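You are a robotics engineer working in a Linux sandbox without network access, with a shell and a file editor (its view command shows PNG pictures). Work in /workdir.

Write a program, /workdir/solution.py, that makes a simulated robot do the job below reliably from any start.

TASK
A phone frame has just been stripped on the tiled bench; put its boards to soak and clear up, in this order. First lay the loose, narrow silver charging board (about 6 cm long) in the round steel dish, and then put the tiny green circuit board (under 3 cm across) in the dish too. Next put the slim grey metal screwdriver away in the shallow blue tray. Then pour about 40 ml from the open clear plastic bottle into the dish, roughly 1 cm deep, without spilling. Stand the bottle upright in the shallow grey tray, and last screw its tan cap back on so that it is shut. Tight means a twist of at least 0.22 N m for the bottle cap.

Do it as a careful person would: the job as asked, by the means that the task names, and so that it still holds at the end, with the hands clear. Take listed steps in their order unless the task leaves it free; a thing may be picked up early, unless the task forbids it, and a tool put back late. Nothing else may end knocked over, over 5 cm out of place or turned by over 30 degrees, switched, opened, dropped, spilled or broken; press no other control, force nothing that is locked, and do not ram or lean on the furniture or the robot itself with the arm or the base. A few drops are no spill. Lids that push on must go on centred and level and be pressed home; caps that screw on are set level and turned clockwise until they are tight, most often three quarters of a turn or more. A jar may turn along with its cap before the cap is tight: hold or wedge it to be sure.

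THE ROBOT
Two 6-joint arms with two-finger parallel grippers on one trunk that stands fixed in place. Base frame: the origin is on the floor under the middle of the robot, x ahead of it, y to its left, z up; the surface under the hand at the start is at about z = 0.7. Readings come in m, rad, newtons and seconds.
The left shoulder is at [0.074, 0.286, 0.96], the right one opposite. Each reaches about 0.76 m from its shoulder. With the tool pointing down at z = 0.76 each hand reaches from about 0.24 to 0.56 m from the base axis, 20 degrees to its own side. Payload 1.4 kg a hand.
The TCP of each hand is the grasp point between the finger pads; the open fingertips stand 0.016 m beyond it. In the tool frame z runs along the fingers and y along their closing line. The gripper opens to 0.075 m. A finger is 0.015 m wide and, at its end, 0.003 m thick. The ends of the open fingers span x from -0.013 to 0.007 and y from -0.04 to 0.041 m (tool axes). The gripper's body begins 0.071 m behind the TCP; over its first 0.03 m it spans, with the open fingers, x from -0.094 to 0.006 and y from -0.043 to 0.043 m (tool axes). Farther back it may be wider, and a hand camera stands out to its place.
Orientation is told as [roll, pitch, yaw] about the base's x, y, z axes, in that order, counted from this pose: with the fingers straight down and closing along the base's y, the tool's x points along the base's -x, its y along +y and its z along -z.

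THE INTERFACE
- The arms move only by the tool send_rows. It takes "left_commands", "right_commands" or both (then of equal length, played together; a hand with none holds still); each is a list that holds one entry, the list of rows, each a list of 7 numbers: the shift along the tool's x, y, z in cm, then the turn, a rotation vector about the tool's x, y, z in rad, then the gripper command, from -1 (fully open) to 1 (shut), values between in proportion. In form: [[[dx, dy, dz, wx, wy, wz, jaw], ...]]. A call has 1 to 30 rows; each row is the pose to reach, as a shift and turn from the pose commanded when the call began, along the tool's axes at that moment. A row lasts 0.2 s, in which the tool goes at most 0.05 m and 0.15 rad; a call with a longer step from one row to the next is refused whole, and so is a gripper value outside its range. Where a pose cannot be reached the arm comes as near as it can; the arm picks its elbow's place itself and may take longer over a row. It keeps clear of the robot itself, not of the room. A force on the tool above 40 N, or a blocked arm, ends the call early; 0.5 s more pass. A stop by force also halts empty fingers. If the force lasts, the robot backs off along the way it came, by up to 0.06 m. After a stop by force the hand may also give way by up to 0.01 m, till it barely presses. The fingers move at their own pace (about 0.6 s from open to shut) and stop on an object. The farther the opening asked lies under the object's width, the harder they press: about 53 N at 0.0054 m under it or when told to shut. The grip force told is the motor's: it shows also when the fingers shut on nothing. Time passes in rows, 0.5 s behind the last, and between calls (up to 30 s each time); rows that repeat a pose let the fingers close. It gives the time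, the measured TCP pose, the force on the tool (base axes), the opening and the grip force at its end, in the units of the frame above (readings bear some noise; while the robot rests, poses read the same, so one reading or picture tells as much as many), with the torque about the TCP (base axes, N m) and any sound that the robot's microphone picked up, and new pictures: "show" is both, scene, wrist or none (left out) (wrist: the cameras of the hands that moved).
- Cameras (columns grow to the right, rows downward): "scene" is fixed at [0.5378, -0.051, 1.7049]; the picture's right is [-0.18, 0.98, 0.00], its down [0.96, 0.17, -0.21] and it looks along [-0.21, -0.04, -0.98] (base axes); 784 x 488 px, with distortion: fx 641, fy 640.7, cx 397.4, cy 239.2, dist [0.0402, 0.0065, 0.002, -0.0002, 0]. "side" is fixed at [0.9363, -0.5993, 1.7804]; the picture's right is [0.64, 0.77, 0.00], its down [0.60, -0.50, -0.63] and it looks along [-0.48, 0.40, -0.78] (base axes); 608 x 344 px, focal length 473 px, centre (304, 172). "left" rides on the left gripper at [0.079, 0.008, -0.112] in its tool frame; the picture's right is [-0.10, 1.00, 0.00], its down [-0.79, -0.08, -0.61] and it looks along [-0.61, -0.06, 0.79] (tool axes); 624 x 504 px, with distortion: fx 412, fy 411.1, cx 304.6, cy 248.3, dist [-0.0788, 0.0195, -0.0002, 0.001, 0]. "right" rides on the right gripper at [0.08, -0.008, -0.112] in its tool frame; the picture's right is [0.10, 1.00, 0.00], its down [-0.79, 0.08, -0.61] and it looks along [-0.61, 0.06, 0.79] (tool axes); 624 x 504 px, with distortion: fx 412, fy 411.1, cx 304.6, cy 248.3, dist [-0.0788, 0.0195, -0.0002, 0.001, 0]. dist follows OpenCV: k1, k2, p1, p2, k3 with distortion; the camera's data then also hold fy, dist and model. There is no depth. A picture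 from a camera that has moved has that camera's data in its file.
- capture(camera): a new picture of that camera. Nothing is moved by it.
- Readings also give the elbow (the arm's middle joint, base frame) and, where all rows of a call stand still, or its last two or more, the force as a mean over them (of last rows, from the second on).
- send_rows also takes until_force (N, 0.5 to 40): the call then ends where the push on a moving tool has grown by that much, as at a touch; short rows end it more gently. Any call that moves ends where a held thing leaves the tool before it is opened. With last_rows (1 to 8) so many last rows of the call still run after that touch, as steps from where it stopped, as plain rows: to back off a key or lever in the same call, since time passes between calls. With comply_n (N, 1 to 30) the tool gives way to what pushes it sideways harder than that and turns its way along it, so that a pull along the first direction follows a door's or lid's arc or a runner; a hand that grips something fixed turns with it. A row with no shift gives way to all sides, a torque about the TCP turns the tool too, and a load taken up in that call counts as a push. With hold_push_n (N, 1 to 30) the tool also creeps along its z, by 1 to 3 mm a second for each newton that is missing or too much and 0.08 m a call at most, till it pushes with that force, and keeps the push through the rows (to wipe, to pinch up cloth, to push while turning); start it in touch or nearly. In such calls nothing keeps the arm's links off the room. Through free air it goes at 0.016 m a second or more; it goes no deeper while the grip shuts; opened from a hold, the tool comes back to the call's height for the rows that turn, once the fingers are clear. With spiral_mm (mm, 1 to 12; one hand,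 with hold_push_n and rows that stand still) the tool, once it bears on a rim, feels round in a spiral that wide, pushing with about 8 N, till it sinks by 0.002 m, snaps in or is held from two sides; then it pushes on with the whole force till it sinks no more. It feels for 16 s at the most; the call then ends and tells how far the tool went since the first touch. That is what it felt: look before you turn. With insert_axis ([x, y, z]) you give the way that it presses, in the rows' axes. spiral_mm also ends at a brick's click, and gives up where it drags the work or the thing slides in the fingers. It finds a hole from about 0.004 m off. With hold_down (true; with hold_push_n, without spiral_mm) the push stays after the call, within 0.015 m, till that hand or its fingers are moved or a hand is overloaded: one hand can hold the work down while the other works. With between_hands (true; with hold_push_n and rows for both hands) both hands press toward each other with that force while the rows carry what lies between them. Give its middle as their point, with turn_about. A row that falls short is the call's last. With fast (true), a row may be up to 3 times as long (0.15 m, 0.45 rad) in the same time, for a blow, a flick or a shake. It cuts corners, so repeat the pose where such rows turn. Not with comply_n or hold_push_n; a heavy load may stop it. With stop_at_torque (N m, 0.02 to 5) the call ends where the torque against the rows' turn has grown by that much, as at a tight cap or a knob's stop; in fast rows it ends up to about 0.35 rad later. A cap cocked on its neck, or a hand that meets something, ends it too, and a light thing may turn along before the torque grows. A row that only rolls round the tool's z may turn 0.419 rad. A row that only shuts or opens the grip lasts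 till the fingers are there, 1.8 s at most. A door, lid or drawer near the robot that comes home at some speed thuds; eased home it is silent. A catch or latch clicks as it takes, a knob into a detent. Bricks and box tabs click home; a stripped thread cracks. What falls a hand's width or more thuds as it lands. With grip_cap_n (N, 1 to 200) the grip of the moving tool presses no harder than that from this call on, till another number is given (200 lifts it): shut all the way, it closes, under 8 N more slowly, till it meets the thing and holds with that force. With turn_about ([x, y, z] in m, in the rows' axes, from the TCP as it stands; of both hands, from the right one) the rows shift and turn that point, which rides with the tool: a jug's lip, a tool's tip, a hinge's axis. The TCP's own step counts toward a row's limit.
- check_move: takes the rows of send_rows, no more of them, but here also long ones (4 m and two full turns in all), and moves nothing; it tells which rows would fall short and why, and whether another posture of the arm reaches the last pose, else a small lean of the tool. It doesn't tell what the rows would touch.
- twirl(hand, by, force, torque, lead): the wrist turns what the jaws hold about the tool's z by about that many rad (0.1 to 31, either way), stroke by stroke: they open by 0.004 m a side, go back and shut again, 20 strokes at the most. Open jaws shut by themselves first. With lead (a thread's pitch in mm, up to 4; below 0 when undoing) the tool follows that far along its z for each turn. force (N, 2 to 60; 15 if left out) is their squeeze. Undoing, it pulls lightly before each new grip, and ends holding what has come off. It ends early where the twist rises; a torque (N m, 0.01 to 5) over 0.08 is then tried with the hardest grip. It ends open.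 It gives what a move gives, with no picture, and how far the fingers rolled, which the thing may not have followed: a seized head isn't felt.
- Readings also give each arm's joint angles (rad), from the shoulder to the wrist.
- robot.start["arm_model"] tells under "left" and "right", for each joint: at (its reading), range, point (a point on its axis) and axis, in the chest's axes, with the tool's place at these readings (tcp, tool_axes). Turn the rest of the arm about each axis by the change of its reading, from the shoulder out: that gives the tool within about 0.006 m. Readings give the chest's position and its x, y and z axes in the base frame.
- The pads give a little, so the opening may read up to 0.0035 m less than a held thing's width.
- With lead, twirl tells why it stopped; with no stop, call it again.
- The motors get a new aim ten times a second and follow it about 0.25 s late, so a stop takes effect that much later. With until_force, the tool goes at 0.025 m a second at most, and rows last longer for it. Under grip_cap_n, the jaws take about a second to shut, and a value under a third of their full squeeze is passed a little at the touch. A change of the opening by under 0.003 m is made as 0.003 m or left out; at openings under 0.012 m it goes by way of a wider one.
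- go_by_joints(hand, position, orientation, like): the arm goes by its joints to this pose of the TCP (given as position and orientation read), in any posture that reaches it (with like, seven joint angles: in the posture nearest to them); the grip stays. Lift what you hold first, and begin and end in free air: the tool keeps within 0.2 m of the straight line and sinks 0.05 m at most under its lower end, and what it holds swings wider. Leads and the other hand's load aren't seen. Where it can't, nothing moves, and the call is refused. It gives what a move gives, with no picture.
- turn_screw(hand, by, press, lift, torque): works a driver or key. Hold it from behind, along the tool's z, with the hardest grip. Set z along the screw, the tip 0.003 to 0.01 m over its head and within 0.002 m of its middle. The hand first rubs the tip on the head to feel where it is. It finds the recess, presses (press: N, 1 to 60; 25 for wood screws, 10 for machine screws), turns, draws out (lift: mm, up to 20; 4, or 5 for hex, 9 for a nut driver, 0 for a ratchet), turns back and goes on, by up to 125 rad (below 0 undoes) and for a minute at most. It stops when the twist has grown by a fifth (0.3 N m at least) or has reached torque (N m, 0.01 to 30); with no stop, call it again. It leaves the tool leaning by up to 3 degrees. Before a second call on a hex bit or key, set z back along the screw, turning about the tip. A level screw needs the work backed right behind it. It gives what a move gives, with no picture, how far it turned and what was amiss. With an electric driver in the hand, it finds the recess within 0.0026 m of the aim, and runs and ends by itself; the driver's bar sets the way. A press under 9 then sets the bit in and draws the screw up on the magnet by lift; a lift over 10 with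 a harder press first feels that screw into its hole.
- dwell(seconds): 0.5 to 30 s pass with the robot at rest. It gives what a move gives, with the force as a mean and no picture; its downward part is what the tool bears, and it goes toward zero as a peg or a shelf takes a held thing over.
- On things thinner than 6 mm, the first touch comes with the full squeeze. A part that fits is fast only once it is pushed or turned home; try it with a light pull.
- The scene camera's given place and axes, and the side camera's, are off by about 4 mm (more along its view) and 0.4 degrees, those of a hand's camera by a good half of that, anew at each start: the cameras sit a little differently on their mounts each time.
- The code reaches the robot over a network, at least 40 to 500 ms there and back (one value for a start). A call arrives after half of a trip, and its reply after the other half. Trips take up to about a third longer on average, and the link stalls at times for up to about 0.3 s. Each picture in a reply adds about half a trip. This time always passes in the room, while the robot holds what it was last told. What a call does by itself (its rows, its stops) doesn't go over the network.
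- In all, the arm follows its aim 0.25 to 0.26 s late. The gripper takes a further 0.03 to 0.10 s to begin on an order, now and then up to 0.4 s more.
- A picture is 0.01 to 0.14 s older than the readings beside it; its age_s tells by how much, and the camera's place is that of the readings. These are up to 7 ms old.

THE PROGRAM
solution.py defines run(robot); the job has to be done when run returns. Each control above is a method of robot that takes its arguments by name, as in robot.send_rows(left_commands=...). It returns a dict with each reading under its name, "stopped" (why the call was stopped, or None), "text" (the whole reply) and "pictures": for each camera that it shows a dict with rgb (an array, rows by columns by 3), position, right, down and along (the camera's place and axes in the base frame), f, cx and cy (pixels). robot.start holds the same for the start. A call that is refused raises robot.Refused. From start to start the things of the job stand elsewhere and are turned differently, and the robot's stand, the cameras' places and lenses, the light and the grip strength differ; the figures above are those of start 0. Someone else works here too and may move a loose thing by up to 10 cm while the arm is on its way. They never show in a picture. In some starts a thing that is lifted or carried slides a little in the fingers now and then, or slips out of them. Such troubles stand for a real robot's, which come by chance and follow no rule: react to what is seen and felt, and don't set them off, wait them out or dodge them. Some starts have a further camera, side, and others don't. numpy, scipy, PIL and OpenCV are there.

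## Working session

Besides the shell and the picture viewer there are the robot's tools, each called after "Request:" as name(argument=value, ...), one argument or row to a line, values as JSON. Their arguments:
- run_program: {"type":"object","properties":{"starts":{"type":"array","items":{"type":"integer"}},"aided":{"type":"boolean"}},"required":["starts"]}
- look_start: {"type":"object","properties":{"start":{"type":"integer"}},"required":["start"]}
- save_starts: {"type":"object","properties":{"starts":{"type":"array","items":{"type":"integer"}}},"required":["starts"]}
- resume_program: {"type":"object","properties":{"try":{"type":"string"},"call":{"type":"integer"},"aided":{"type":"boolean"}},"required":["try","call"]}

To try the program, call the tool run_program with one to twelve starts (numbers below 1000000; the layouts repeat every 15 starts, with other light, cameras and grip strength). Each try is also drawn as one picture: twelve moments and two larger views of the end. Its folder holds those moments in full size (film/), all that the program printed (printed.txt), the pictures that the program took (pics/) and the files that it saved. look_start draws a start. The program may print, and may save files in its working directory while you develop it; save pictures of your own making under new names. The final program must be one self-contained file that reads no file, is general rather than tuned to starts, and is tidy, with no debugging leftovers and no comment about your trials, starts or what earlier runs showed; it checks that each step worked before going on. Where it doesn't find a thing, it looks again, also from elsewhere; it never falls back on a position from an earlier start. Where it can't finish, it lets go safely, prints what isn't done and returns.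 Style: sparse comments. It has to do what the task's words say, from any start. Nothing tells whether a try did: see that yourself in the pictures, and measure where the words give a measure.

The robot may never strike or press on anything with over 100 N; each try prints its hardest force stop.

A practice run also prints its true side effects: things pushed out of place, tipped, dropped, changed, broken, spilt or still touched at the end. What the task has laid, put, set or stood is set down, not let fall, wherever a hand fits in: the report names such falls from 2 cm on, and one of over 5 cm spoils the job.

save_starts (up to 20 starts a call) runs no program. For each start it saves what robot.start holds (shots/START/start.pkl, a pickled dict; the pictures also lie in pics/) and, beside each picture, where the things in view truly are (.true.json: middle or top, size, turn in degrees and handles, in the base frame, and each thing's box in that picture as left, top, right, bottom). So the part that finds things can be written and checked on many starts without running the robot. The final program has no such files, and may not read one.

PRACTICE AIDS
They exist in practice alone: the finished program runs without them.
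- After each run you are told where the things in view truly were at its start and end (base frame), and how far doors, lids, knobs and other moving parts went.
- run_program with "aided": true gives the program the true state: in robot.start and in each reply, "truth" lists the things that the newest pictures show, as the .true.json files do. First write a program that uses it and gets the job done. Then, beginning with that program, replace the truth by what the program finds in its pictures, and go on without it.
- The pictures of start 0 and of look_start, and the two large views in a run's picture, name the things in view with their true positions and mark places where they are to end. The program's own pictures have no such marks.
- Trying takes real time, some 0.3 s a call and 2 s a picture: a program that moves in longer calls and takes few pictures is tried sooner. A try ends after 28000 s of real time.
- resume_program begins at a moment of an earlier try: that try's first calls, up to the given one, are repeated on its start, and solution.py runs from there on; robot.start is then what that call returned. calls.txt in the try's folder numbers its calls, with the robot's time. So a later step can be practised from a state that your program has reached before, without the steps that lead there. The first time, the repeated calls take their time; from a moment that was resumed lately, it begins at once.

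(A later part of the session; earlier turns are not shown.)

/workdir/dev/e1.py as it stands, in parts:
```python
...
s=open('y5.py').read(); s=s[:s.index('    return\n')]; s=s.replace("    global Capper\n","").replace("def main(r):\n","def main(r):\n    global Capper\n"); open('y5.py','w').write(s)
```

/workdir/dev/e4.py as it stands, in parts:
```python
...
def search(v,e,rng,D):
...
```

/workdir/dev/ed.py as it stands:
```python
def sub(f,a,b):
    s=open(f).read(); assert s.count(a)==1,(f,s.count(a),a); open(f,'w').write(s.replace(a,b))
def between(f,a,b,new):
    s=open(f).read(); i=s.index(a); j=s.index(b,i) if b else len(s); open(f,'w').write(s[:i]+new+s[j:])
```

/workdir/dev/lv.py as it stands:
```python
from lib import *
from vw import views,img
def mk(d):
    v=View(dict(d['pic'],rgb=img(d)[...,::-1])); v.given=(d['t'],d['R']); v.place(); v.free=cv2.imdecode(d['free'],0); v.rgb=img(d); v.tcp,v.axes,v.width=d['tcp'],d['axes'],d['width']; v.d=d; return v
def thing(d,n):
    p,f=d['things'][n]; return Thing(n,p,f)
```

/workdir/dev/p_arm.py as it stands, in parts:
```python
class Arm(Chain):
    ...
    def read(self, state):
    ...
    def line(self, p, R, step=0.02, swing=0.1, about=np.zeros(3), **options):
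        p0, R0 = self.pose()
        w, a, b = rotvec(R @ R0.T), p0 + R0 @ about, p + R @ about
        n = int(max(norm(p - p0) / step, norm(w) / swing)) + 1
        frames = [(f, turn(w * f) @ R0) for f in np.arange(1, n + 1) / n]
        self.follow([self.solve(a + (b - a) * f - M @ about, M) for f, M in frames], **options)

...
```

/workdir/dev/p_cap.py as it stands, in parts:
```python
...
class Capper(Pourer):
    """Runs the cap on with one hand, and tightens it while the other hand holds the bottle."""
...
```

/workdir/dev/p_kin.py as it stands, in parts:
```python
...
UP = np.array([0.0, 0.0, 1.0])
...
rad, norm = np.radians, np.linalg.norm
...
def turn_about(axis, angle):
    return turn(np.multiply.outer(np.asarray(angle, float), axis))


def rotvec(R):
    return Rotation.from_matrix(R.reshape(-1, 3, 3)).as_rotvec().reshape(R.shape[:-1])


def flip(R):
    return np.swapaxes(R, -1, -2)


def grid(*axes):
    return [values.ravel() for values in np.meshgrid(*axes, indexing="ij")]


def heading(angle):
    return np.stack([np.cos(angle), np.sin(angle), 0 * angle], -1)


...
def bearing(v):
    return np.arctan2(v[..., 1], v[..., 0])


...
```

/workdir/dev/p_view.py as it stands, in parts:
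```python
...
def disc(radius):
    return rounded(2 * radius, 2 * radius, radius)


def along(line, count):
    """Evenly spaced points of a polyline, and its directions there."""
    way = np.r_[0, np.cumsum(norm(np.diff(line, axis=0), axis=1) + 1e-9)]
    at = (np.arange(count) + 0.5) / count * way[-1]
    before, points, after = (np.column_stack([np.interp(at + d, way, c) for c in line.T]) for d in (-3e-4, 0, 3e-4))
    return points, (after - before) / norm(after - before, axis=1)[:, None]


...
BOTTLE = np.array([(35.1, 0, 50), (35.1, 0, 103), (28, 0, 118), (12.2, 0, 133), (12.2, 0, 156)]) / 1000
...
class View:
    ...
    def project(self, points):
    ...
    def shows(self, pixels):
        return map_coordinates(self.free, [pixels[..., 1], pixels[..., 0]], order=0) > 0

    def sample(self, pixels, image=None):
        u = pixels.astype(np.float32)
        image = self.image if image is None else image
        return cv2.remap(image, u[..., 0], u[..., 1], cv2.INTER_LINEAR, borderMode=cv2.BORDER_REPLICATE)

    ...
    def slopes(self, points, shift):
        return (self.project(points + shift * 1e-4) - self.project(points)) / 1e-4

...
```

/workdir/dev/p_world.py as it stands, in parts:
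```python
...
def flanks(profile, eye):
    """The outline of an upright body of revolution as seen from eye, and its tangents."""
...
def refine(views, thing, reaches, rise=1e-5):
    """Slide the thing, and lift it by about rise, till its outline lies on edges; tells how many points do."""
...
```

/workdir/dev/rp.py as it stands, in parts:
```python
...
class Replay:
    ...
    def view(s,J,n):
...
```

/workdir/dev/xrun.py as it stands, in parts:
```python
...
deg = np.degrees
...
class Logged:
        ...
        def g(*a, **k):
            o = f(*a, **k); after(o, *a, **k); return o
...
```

View /tmp/a.png

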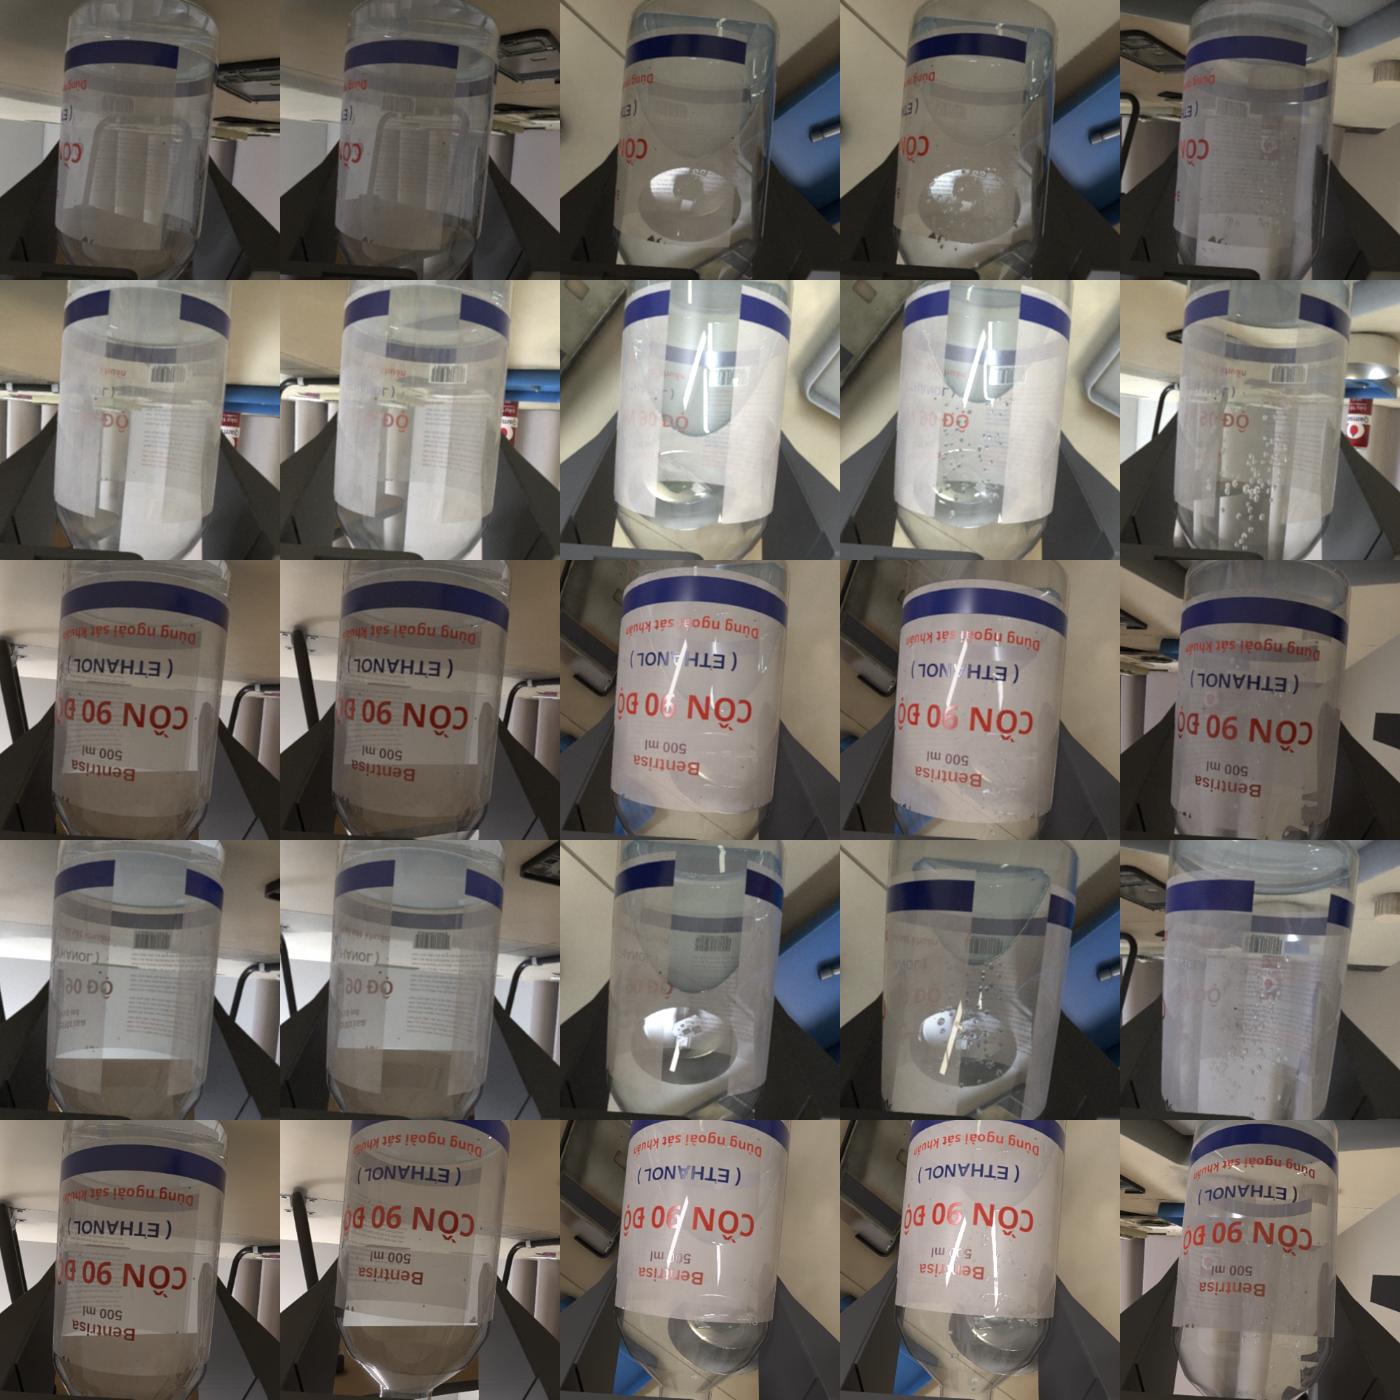

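```bash
cd /workdir/dev; cat > hv.py <<'E'
from rp import *
import re
def held_views(pat):
    out=[]
    for d in sorted(glob.glob('/workdir/runs/%s*'%pat)):
        r=Replay(os.path.basename(d)); J=Capper(r); txt=open(d+'/notes.txt').read()
        m=re.search(r'calib \[(.*?)\] \[(.*?)\] eye \[(.*?)\] \[(.*?)\]',txt); G=[np.array(g.split(),float) for g in m.groups()]
        for k,a in enumerate(J.arms): a.offset[:]=rad(G[k]); a.eye=a.told_eye+G[2+k]/1e3
        for n,v in sorted(r.V.items()):
            if v.get('hold') and v['hold'][0]=='bottle':
                w=r.view(J,n); a=w.arm; w.t,w.R=a.eye,a.lens
                t=v['truth']['alcohol bottle']; tr=None
                if t['at']==n: tr=((np.array(t['centre'])-v['tcp'])@v['axes'],t['tilt'],v['axes'])
                out.append((d[-4:],n,w,v['hold'][1],v['hold'][2],tr))
    return out
E
python - <<'E'
from hv import *
H=held_views('060'); seen=set(); ims=[]
for run,n,v,foot,axes,tr in H:
    if run in seen: continue
    seen.add(run)
    if tr: foot=tr[0]-axes[:,2]*.078
    eye=(v.t-foot)@axes
    z,an=np.meshgrid(np.arange(0,.135,.0005),np.linspace(-np.pi,np.pi,280),indexing='ij')
    r=np.interp(z,BOTTLE[:,2],BOTTLE[:,0])
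    P=foot+(heading(bearing(eye)+an)*r[...,None]+UP*z[...,None])@axes.T
    im=v.sample(v.project(P),v.rgb)[::-1].copy(); im=np.uint8(np.clip(im*(130/np.median(im)),0,255))
    for zz in range(0,135,10): cv2.line(im,(0,269-zz*2),(12,269-zz*2),(0,255,255),1); cv2.putText(im,str(zz),(14,272-zz*2),0,.3,(0,255,255))
    ims.append(im)
    b=v.sample(v.project(P))[:,100:180]; prof=np.percentile(b[...,1],80,axis=1); on=np.flatnonzero(prof[:100]>(prof[:100].max()+np.median(prof))/2)
    print(run,(foot*1e3).round(1),on.min()/2,on.max()/2)
cv2.imwrite('/tmp/a.png',np.hstack(ims))
E
```

```text
1006 [59.7 -2.2 36.2] 23.0 30.5
1007 [54.1  0.9 41.8] 14.5 22.5
1009 [57.2  5.6 36.4] 17.0 26.5
t241 [59.9  2.2 35.9] 20.5 29.0
t259 [53.7  7.4 40.1] 15.0 25.5
```

View /tmp/a.png

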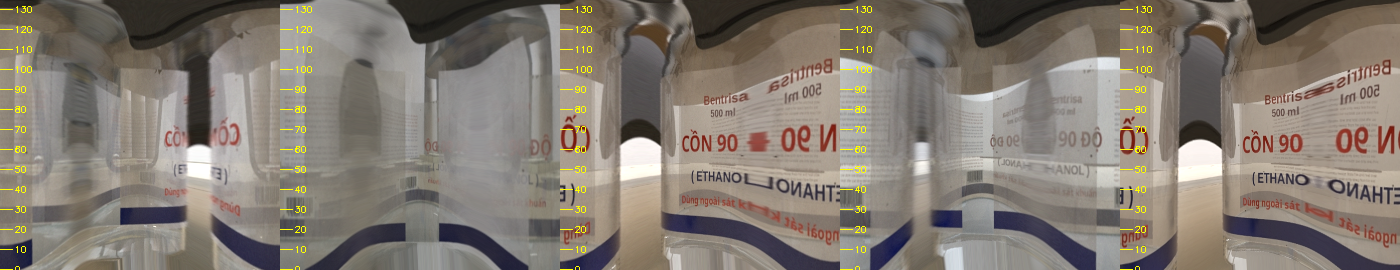

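```bash
cd /workdir/dev; python - <<'E'
from rp import *
ims=[]; res=[]
for d in sorted(glob.glob('/workdir/runs/0[56][0568]*')):
    if not os.path.exists(d+'/calls.pkl'): continue
    r=Replay(os.path.basename(d))
    I=[i for i,(n,k,o) in enumerate(r.C) if n=='send_rows' and k.get('grip_cap_n')==200 and .06<o[('left' if 'left_commands' in k else 'right')+'_grip_width']<.072]
    if not I: continue
    v=mk(r.V[max(n for n in r.V if n<=I[0])]); b=thing(v.d,'bottle'); c=refine([v],b,(12,6,2.5,2),.01)
    eye=v.t-b.foot
    z,an=np.meshgrid(np.arange(0,.135,.00025),np.linspace(-1,1,100),indexing='ij')
    P=b.foot+heading(bearing(eye)+an)*.0351*1+UP*z[...,None]
    px=v.project(P); s=v.sample(px); ok=v.shows(px)
    prof=np.percentile(s[...,1],80,axis=1); on=np.flatnonzero(prof[:170]>(prof[:170].max()+np.median(prof))/2)
    if ok[40:130].mean()>.9: res.append((on.min()/4,on.max()/4))
    im=v.sample(px,v.rgb)[::-2].copy(); im=np.uint8(np.clip(im*(130/np.median(im)),0,255))
    for zz in range(0,135,10): cv2.line(im,(0,269-zz*2),(8,269-zz*2),(0,255,255),1)
    ims.append(im)
print(np.array(res).T,np.median(res,0))
cv2.imwrite('/tmp/a.png',cv2.resize(np.hstack(ims[:10]),None,fx=1.5,fy=1.5))
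E
```

```text
[] nan
numpy/_core/fromnumeric.py:3860: RuntimeWarning: Mean of empty slice.
  return _methods._mean(a, axis=axis, dtype=dtype,
numpy/_core/_methods.py:144: RuntimeWarning: invalid value encountered in scalar divide
  ret = ret.dtype.type(ret / rcount)
```

View /tmp/a.png

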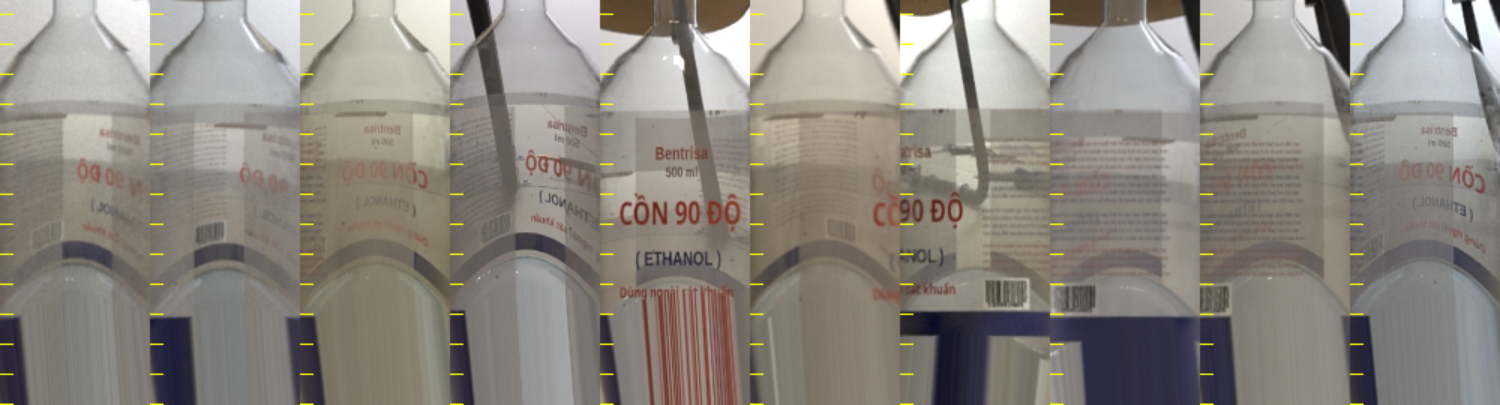

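```bash
cd /workdir/dev; cat > trk.py <<'E'
def grain(view, blur):
    """Each pixel's edge as a unit number with twice its angle, faded where the edge is faint."""
    slope = cv2.Sobel(view.image, -1, 1, 0) + 1j * cv2.Sobel(view.image, -1, 0, 1)
    edge = (slope ** 2).sum(2)
    edge = edge / (abs(edge) + max(25 * np.median(abs(edge)), 0.03)) * view.free
    edge = cv2.GaussianBlur(np.float32(np.dstack([edge.real, edge.imag])), (0, 0), blur)
    edge[[0, -1]], edge[:, [0, -1]] = 0, 0
    return edge


def alignment(view, edges, pixels, way):
    found = view.sample(pixels, edges)
    return -((found[..., 0] + 1j * found[..., 1]) * np.conj(way / (abs(way) + 1e-9)) ** 2).real


def bottle_in_hand(view, foot, axes):
    """The held bottle's foot and axes that best fit its outline and its label; the view is placed in the tool's frame."""
    ring, round_ = along(np.c_[disc(BOTTLE[0, 0]), np.zeros(36)][np.r_[:36, 0]], 60)
    for blur, steps in ((5, (np.arange(-30, 31, 3), np.arange(-15, 16, 3), np.arange(-12, 13, 3))), (2.5, (np.arange(-3, 4),) * 3), (1.5, (np.arange(-1, 1.1, .5),) * 3)):
        side, way = flanks(PROFILE, (view.t - foot) @ axes)
        points, tangents = np.vstack([side, *(ring + UP * z for z in LABEL)]), np.vstack([way, *[round_] * len(LABEL)])
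        up, out, angle = grid(*steps)
        M = turn_about([0, 1.0, 0], rad(angle))
        feet = M @ foot + (np.outer(up, axes[:, 2]) + np.outer(out, axes[:, 0])) / 1000
        frames = M @ axes
        room = feet[:, None] + points @ flip(frames)
        fit = alignment(view, grain(view, blur), view.project(room), view.slopes(room, tangents @ flip(frames)) @ [1, 1j]).sum(1)
        mid, *beside = (view.sample(view.project(feet[:, None] + (ring + UP * z) @ flip(frames)))[..., 1] for z in (0.0248, 0.0165, 0.033))
        blue = np.clip(mid - np.max(beside, 0), 0, 0.4).sum(1)
        k = (fit + BW * blue).argmax()
        foot, axes = feet[k], frames[k]
    return foot, axes, fit[k], blue[k]
PROFILE=BOTTLE.copy(); PROFILE[0,2]=.015
LABEL=(0.0205,0.029,0.0995); BW=1.5
E
cat > t85.py <<'E'
from hv import *
exec(open('trk.py').read())
H=held_views(sys.argv[1]); last=None; ims=[]
for run,n,v,foot,axes,tr in H:
    if run!=last: print('\n'+run,end=' '); last=run; f,A=foot,axes; c0=foot+axes[:,2]*.078
    t0=time.time(); f,A,fit,blue=bottle_in_hand(v,f,A); c=f+A[:,2]*.078-c0
    th=rotvec(A@axes.T)[1]; s='%+.0f,%+.0f,%+.0f f%.0f b%.0f'%(c@axes[:,2]*1e3,c@axes[:,0]*1e3,deg(th),fit,blue)
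    if tr: e=tr[0]-c0-c; s+=' (%+.0f,%+.0f,%+.0f)'%(e@axes[:,2]*1e3,e@axes[:,0]*1e3,tr[1]-deg(np.arccos(min(1,(tr[2]@A)[2,2]))))
    print(s,end=' | ')
    im=v.rgb.copy(); ring=np.c_[disc(.0351),np.zeros(36)]
    for p in v.project(f+np.vstack([flanks(PROFILE,(v.t-f)@A)[0],*(ring+UP*z for z in LABEL)])@A.T): cv2.circle(im,np.int32(p),1,(0,255,0),-1)
    ims.append((run,im[:400,112:512]))
print(time.time()-t0)
runs=sorted({r for r,_ in ims})
cv2.imwrite('/tmp/a.png',np.vstack([np.hstack([cv2.resize([im for r,im in ims if r==run][k],None,fx=.9,fy=.9) for run in runs[:5]]) for k in (1,-2,-1)]))
E
python t85.py 060
```

```text
1006 -4,+14,+8 f33 b9 (+4,-10,-8) | +2,+5,-1 f42 b6 (-2,-1,+1) | -8,+24,+3 f38 b8 (+10,-20,-6) | -11,+28,+9 f32 b10 (+12,-23,-13) | -11,+30,+9 f37 b9 (+12,-26,-12) | -11,+30,+9 f38 b9 (+13,-26,-12) | -11,+29,+9 f36 b9 (+12,-25,-12) | -12,+31,+9 f36 b9 (+13,-27,-12) | -11,+29,+8 f36 b9 (+13,-25,-13) | -12,+28,+9 f33 b9 (+13,-23,-14) | -13,+31,+10 f33 b10 (+14,-26,-15) | -20,+45,+16 f24 b11 (+21,-45,-12) | 
1007 -2,+2,-1 f55 b5 (+2,+10,-1) | -3,+3,-1 f51 b7 (+1,+8,+0) | -3,+4,+1 f45 b9 (+3,-1,+0) | -3,+4,+1 f44 b9 (+3,-0,-0) | -3,+4,+1 f43 b9 (+2,-1,+0) | -3,+4,+1 f42 b9 (+3,-0,+0) | -3,+4,+1 f43 b9 (+3,-1,+0) | -3,+4,+1 f42 b9 (+3,+0,+0) | -3,+4,+1 f42 b9 (+3,-0,-0) | -3,+5,+2 f44 b9 (+3,-1,-0) | -3,+4,+2 f45 b9 (+2,-0,-0) | -2,+3,-0 f46 b7 (+0,+6,+1) | 
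1009 -9,+16,+11 f33 b10 (+9,-9,-11) | -15,+21,+18 f25 b14 (+14,-15,-18) | -15,+25,+12 f29 b14 (+16,-22,-14) | -16,+26,+12 f29 b14 (+16,-23,-14) | -6,+9,+3 f36 b12 (+6,-6,-6) | -2,+2,-2 f53 b10 (+2,+1,-1) | -7,+18,+9 f29 b14 (+11,-15,-11) | -7,+18,+9 f30 b14 (+11,-15,-12) | -7,+18,+9 f29 b14 (+11,-15,-11) | -7,+18,+9 f29 b14 (+11,-15,-11) | -7,+17,+9 f30 b14 (+11,-14,-11) | -7,+17,+9 f30 b14 (+11,-15,-12) | -7,+24,+18 f24 b18 (+11,-19,-18) | 
t241 +4,-3,+0 f35 b5 (-4,+10,-0) | +0,+8,-1 f39 b5 (-1,-1,+1) | +1,+6,-2 f31 b6 (-0,-2,+1) | +5,-8,-1 f27 b7 (-4,+11,+0) | +5,-11,-1 f27 b7 (-4,+11,+1) | +5,-11,-1 f27 b7 (-4,+10,+1) | +7,+3,+2 f23 b6 (-0,-5,+2) | -2,+25,+13 f16 b9 (+10,-27,-8) | -4,+20,+18 f11 b12 (+11,-22,-13) | -4,+20,+18 f12 b12 (+12,-23,-13) | +2,+9,+14 f17 b11 (+6,-11,-9) | -2,+24,+13 f22 b9 (+9,-27,-8) | -2,+24,+12 f21 b8 (+9,-25,-7) | -2,+24,+12 f23 b8 (+9,-26,-7) | -1,+23,+13 f22 b9 (+9,-25,-8) | +3,+6,+13 f31 b12 (+4,-9,-7) | 
t259 -10,+17,+11 f40 b10 (+10,-7,-11) | -20,+7,-2 f45 b3 (+2,+4,+1) | -19,+4,-4 f51 b4 (+2,+2,+1) | -19,+4,-5 f54 b3 (+1,+3,+2) | -19,+4,-5 f54 b3 (+1,+3,+2) | -19,+4,-5 f54 b3 (+2,+3,+2) | -19,+3,-8 f58 b2 (+1,+4,+3) | -19,+2,-9 f58 b2 (+1,+5,+4) | -19,+3,-8 f58 b2 (+2,+4,+3) | -19,+3,-8 f60 b2 (+2,+4,+3) | -19,+3,-8 f57 b2 (+1,+4,+3) | -19,+3,-8 f58 b2 (+2,+4,+3) | -9,+4,-14 f60 b10 (-0,+6,-1) | 0.26840686798095703
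```

View /tmp/a.png

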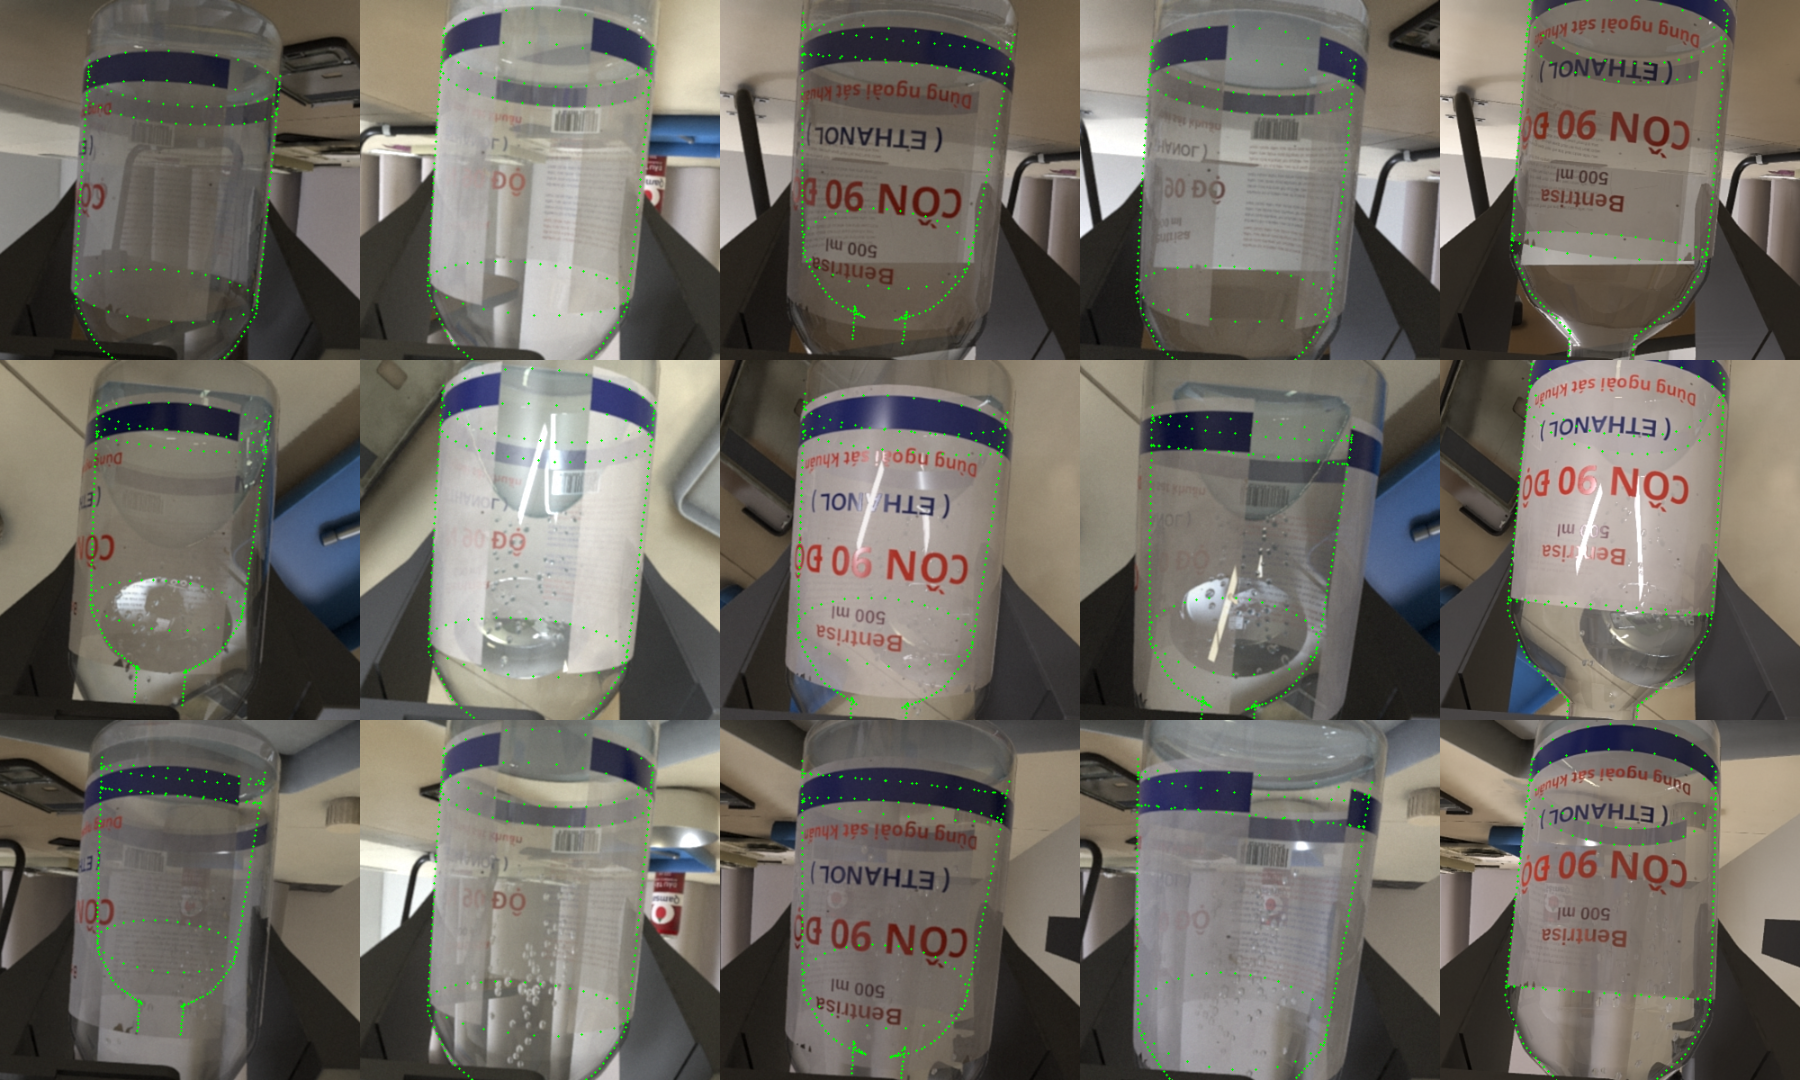

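```bash
cd /workdir/dev; python - <<'E'
from ed import *
between('trk.py','def bottle_in_hand','PROFILE=','''def bottle_in_hand(view, foot, axes):
    """The held bottle's foot and axes that best fit its outline and its label; the view is placed in the tool's frame."""
    ring, round_ = along(np.c_[disc(BOTTLE[0, 0]), np.zeros(36)][np.r_[:36, 0]], 60)
    side, way = flanks(PROFILE, (view.t - foot) @ axes)
    near = ring[:, 0] < -0.012
    points, tangents = np.vstack([side, ring + UP * 0.0995, ring + UP * 0.029, ring + UP * 0.0205]), np.vstack([way, round_, round_, round_])
    weights = np.r_[np.ones(len(side)) * FW, near + FAR, near * NW + FAR, near * NW + FAR]
    best = np.zeros(4)
    for blur, step, counts in ((4, 3, (10, 5, 4, 0)), (2.5, 1, (3, 3, 3, 1)), (1.5, 0.5, (2, 2, 2, 1))):
        trials = best + step * np.column_stack(grid(*(np.arange(-n, n + 1) for n in counts)))
        M = turn_about([0, 1.0, 0], rad(trials[:, 2]))
        feet, frames = M @ foot + trials[:, [1, 3, 0]] @ axes.T / 1000, M @ axes
        room = feet[:, None] + points @ flip(frames)
        fit = alignment(view, grain(view, blur), view.project(room), view.slopes(room, tangents @ flip(frames)) @ [1, 1j]) @ weights
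        mid, *beside = (view.sample(view.project(feet[:, None] + (ring[near] + UP * z) @ flip(frames)))[..., 1] for z in (0.0248, 0.0175, 0.032))
        blue = np.clip(mid - np.max(beside, 0), 0, 0.4).sum(1)
        k = (fit + BW * blue - PW * ((trials / [20, 8, 7, 2]) ** 2).sum(1)).argmax()
        best = trials[k]
    return feet[k] * [1, 0, 1], frames[k], fit[k], blue[k]
''')
sub('trk.py','BW=1.5','BW,FW,FAR,NW,PW=eval(os.environ.get("P","1,1,.25,.5,1"))')
E
sed -i "s/ims=\[\]$/ims=[]/" t85.py; python t85.py 060 | sed 's/ b[0-9]*//g'
```

```text
1006 +2,+6,-1 f38 (-2,-1,-1) | +2,+6,-1 f35 (-2,-2,+1) | +0,+4,-1 f36 (+2,+1,-2) | +1,+3,-3 f36 (+0,+2,-1) | +0,+4,-1 f36 (+0,+0,-2) | +0,+4,-1 f36 (+1,+1,-2) | +0,+4,-1 f36 (+1,+1,-2) | +0,+4,-1 f36 (+1,+1,-2) | -0,+5,-3 f38 (+1,+0,-3) | +0,+4,-4 f38 (+1,+1,-2) | +0,+4,-4 f37 (+0,+0,-2) | +2,+3,-4 f32 (-1,-3,+1) | 
1007 -3,+3,-1 f38 (+3,+9,-1) | -3,+4,+1 f37 (+2,+7,-1) | -3,+5,+2 f39 (+4,-1,-1) | -3,+5,+2 f39 (+3,-1,-1) | -3,+5,+2 f38 (+3,-1,-1) | -3,+5,+2 f38 (+3,-1,-1) | -3,+5,+2 f39 (+3,-1,-1) | -3,+5,+2 f38 (+3,-1,-1) | -3,+5,+2 f38 (+3,-1,-1) | -3,+5,+2 f39 (+3,-1,-1) | -3,+5,+2 f39 (+3,-1,-1) | -2,+3,+0 f32 (+0,+6,+0) | 
1009 -2,+4,+3 f39 (+2,+3,-3) | -2,+4,+3 f39 (+1,+2,-2) | -2,+2,-2 f47 (+3,+1,-1) | -2,+2,-2 f48 (+3,+1,-1) | -2,+2,-2 f47 (+2,+1,-1) | -2,+2,-2 f47 (+2,+1,-1) | +2,+2,-2 f41 (+2,+1,+0) | +2,+2,-2 f41 (+2,+1,-1) | +2,+2,-2 f40 (+2,+1,+0) | +2,+2,-2 f40 (+2,+1,+0) | +2,+2,-2 f41 (+2,+1,-0) | +2,+2,-2 f41 (+2,+1,-1) | +5,+0,-1 f35 (-2,+5,+0) | 
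t241 +2,+1,+0 f30 (-3,+6,-0) | +2,+2,+0 f32 (-3,+5,+0) | +3,+0,-2 f33 (-2,+4,+1) | +3,-3,-2 f34 (-2,+6,+1) | +3,-5,-1 f36 (-2,+5,+1) | +3,-5,-1 f34 (-2,+5,+1) | +10,-7,+4 f31 (-3,+6,+1) | +10,-7,+4 f30 (-2,+4,+1) | +10,-7,+4 f30 (-2,+5,+1) | +10,-7,+4 f31 (-2,+4,+1) | +10,-7,+5 f30 (-2,+5,+0) | +10,-6,+5 f31 (-3,+4,-0) | +9,-5,+5 f30 (-2,+4,+0) | +10,-7,+5 f31 (-2,+5,+0) | +10,-6,+5 f30 (-2,+4,-0) | +9,-6,+6 f31 (-2,+2,+0) | 
t259 -2,+3,+0 f47 (+2,+7,-1) | -19,+4,-1 f52 (+1,+7,+1) | -19,+3,-5 f53 (+2,+3,+2) | -19,+3,-5 f54 (+1,+4,+2) | -19,+3,-5 f54 (+1,+4,+2) | -19,+3,-5 f54 (+2,+4,+2) | -19,+3,-7 f54 (+1,+5,+3) | -19,+3,-7 f54 (+1,+4,+2) | -19,+3,-7 f54 (+2,+5,+3) | -19,+3,-7 f54 (+2,+5,+3) | -19,+3,-7 f54 (+1,+5,+3) | -19,+3,-7 f55 (+2,+5,+2) | -9,+4,-11 f44 (-1,+6,+2) | 0.2962019443511963
```

View /tmp/a.png

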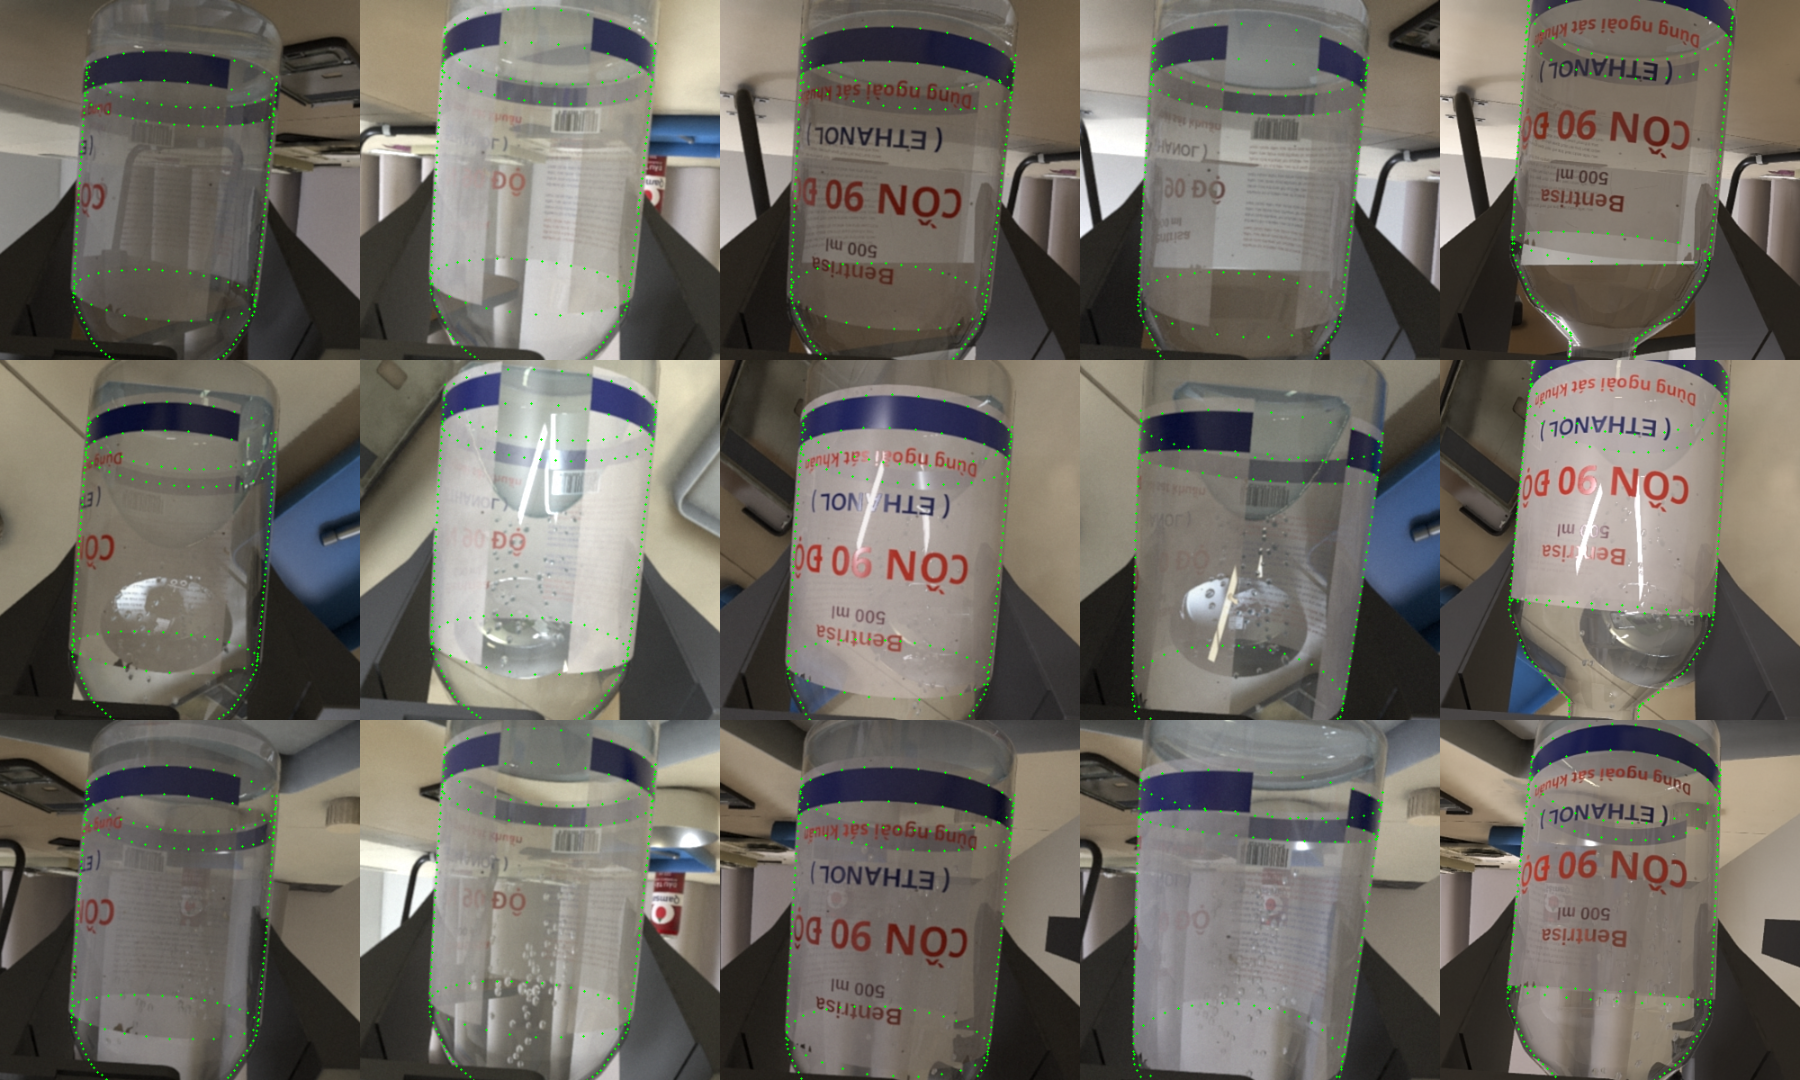

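```bash
cd /workdir/dev; ls; wc -l p_*.py; cat trk.py; cat b.sh fin.sh
```

```text
A.txt
B.txt
b.sh
bak1
bak2
base.py
cal.pkl
calib.pkl
ds.py
e1.py
e10.py
e11.py
e12.py
e13.py
e14.py
e15.py
e16.py
e17.py
e2.py
e3.py
e4.py
e5.py
e6.py
e7.py
e8.py
e9.py
ed.py
fin.sh
hv.py
kin.py
lay.py
lib.py
lv.py
mk.sh
mkset.py
mont.py
notes.txt
nt.sh
old
p_arm.py
p_cap.py
p_eyes.py
p_job.py
p_kin.py
p_plan.py
p_pour.py
p_run.py
p_view.py
p_world.py
pours.pkl
pours.py
pr.sh
pv.py
pw.py
pz.py
rp.py
set.pkl
sim.py
sr.sh
st.py
state.py
t1.py
t10.py
t11.py
t12.py
t13.py
t14.py
t15.py
t16.py
t17.py
t18.py
t19.py
t2.py
t20.py
t21.py
t22.py
t23.py
t24.py
t25.py
t26.py
t27.py
t28.py
t29.py
t3.py
t30.py
t31.py
t32.py
t33.py
t34.py
t35.py
t36.py
t37.py
t38.py
t4.py
t40.py
t41.py
t42.py
t43.py
t44.py
t45.py
t46.py
t47.py
t48.py
t5.py
t50.py
t51.py
t52.py
t53.py
t54.py
t55.py
t56.py
t57.py
t58.py
t59.py
t6.py
t60.py
t61.py
t62.py
t63.py
t64.py
t65.py
t66.py
t67.py
t68.py
t7.py
t70.py
t71.py
t72.py
t73.py
t74.py
t75.py
t76.py
t77.py
t78.py
t79.py
t8.py
t80.py
t81.py
t82.py
t83.py
t84.py
t85.py
t9.py
tr.sh
tr2.py
tr_blue tray.pkl
tr_bottle.pkl
tr_can.pkl
tr_cap.pkl
tr_charger.pkl
tr_chip.pkl
tr_dish.pkl
tr_grey tray.pkl
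tr_phone.pkl
tr_screwdriver.pkl
train.py
trainA.pkl
trainB.pkl
trk.py
views0.pkl
views0f.pkl
vw.py
wlooks.py
x1.py
x2.py
x3.py
x4.py
x5.py
x6.py
x7.py
x8.py
x9.py
xarm.py
xcom.py
xlib.py
xlog.py
xrun.py
y1.py
y2.py
y3.py
y4.py
y5.py
y6.py
y7.py
y8.py
y8_.py
y9.py
  165 p_arm.py
  149 p_cap.py
  134 p_eyes.py
  225 p_job.py
  132 p_kin.py
  142 p_plan.py
  247 p_pour.py
   22 p_run.py
  274 p_view.py
  165 p_world.py
 1655 total
def grain(view, blur):
    """Each pixel's edge as a unit number with twice its angle, faded where the edge is faint."""
    slope = cv2.Sobel(view.image, -1, 1, 0) + 1j * cv2.Sobel(view.image, -1, 0, 1)
    edge = (slope ** 2).sum(2)
    edge = edge / (abs(edge) + max(25 * np.median(abs(edge)), 0.03)) * view.free
    edge = cv2.GaussianBlur(np.float32(np.dstack([edge.real, edge.imag])), (0, 0), blur)
    edge[[0, -1]], edge[:, [0, -1]] = 0, 0
    return edge


def alignment(view, edges, pixels, way):
    found = view.sample(pixels, edges)
    return -((found[..., 0] + 1j * found[..., 1]) * np.conj(way / (abs(way) + 1e-9)) ** 2).real


def bottle_in_hand(view, foot, axes):
    """The held bottle's foot and axes that best fit its outline and its label; the view is placed in the tool's frame."""
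    ring, round_ = along(np.c_[disc(BOTTLE[0, 0]), np.zeros(36)][np.r_[:36, 0]], 60)
    side, way = flanks(PROFILE, (view.t - foot) @ axes)
    near = ring[:, 0] < -0.012
    points, tangents = np.vstack([side, ring + UP * 0.0995, ring + UP * 0.029, ring + UP * 0.0205]), np.vstack([way, round_, round_, round_])
    weights = np.r_[np.ones(len(side)) * FW, near + FAR, near * NW + FAR, near * NW + FAR]
    best = np.zeros(4)
    for blur, step, counts in ((4, 3, (10, 5, 4, 0)), (2.5, 1, (3, 3, 3, 1)), (1.5, 0.5, (2, 2, 2, 1))):
        trials = best + step * np.column_stack(grid(*(np.arange(-n, n + 1) for n in counts)))
        M = turn_about([0, 1.0, 0], rad(trials[:, 2]))
        feet, frames = M @ foot + trials[:, [1, 3, 0]] @ axes.T / 1000, M @ axes
        room = feet[:, None] + points @ flip(frames)
        fit = alignment(view, grain(view, blur), view.project(room), view.slopes(room, tangents @ flip(frames)) @ [1, 1j]) @ weights
        mid, *beside = (view.sample(view.project(feet[:, None] + (ring[near] + UP * z) @ flip(frames)))[..., 1] for z in (0.0248, 0.0175, 0.032))
        blue = np.clip(mid - np.max(beside, 0), 0, 0.4).sum(1)
        k = (fit + BW * blue - PW * ((trials / [20, 8, 7, 2]) ** 2).sum(1)).argmax()
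        best = trials[k]
    return feet[k] * [1, 0, 1], frames[k], fit[k], blue[k]
PROFILE=BOTTLE.copy(); PROFILE[0,2]=.015
LABEL=(0.0205,0.029,0.0995); BW,FW,FAR,NW,PW=eval(os.environ.get("P","1,1,.25,.5,1"))
#!/bin/bash
cd /workdir/dev; ./mk.sh p_kin.py p_arm.py p_view.py p_world.py p_plan.py p_eyes.py p_job.py p_pour.py p_cap.py p_run.py xrun.py ${1:-y5.py}; python -m pyflakes ../solution.py 2>/dev/null | head; python -c "import ast;ast.parse(open('../solution.py').read())"
#!/bin/bash
cd /workdir/dev; ./mk.sh p_kin.py p_arm.py p_view.py p_world.py p_plan.py p_eyes.py p_job.py p_pour.py p_cap.py p_run.py; python -m pyflakes ../solution.py; python -c "import ast;ast.parse(open('../solution.py').read())"; wc ../solution.py; md5sum ../solution.py
```

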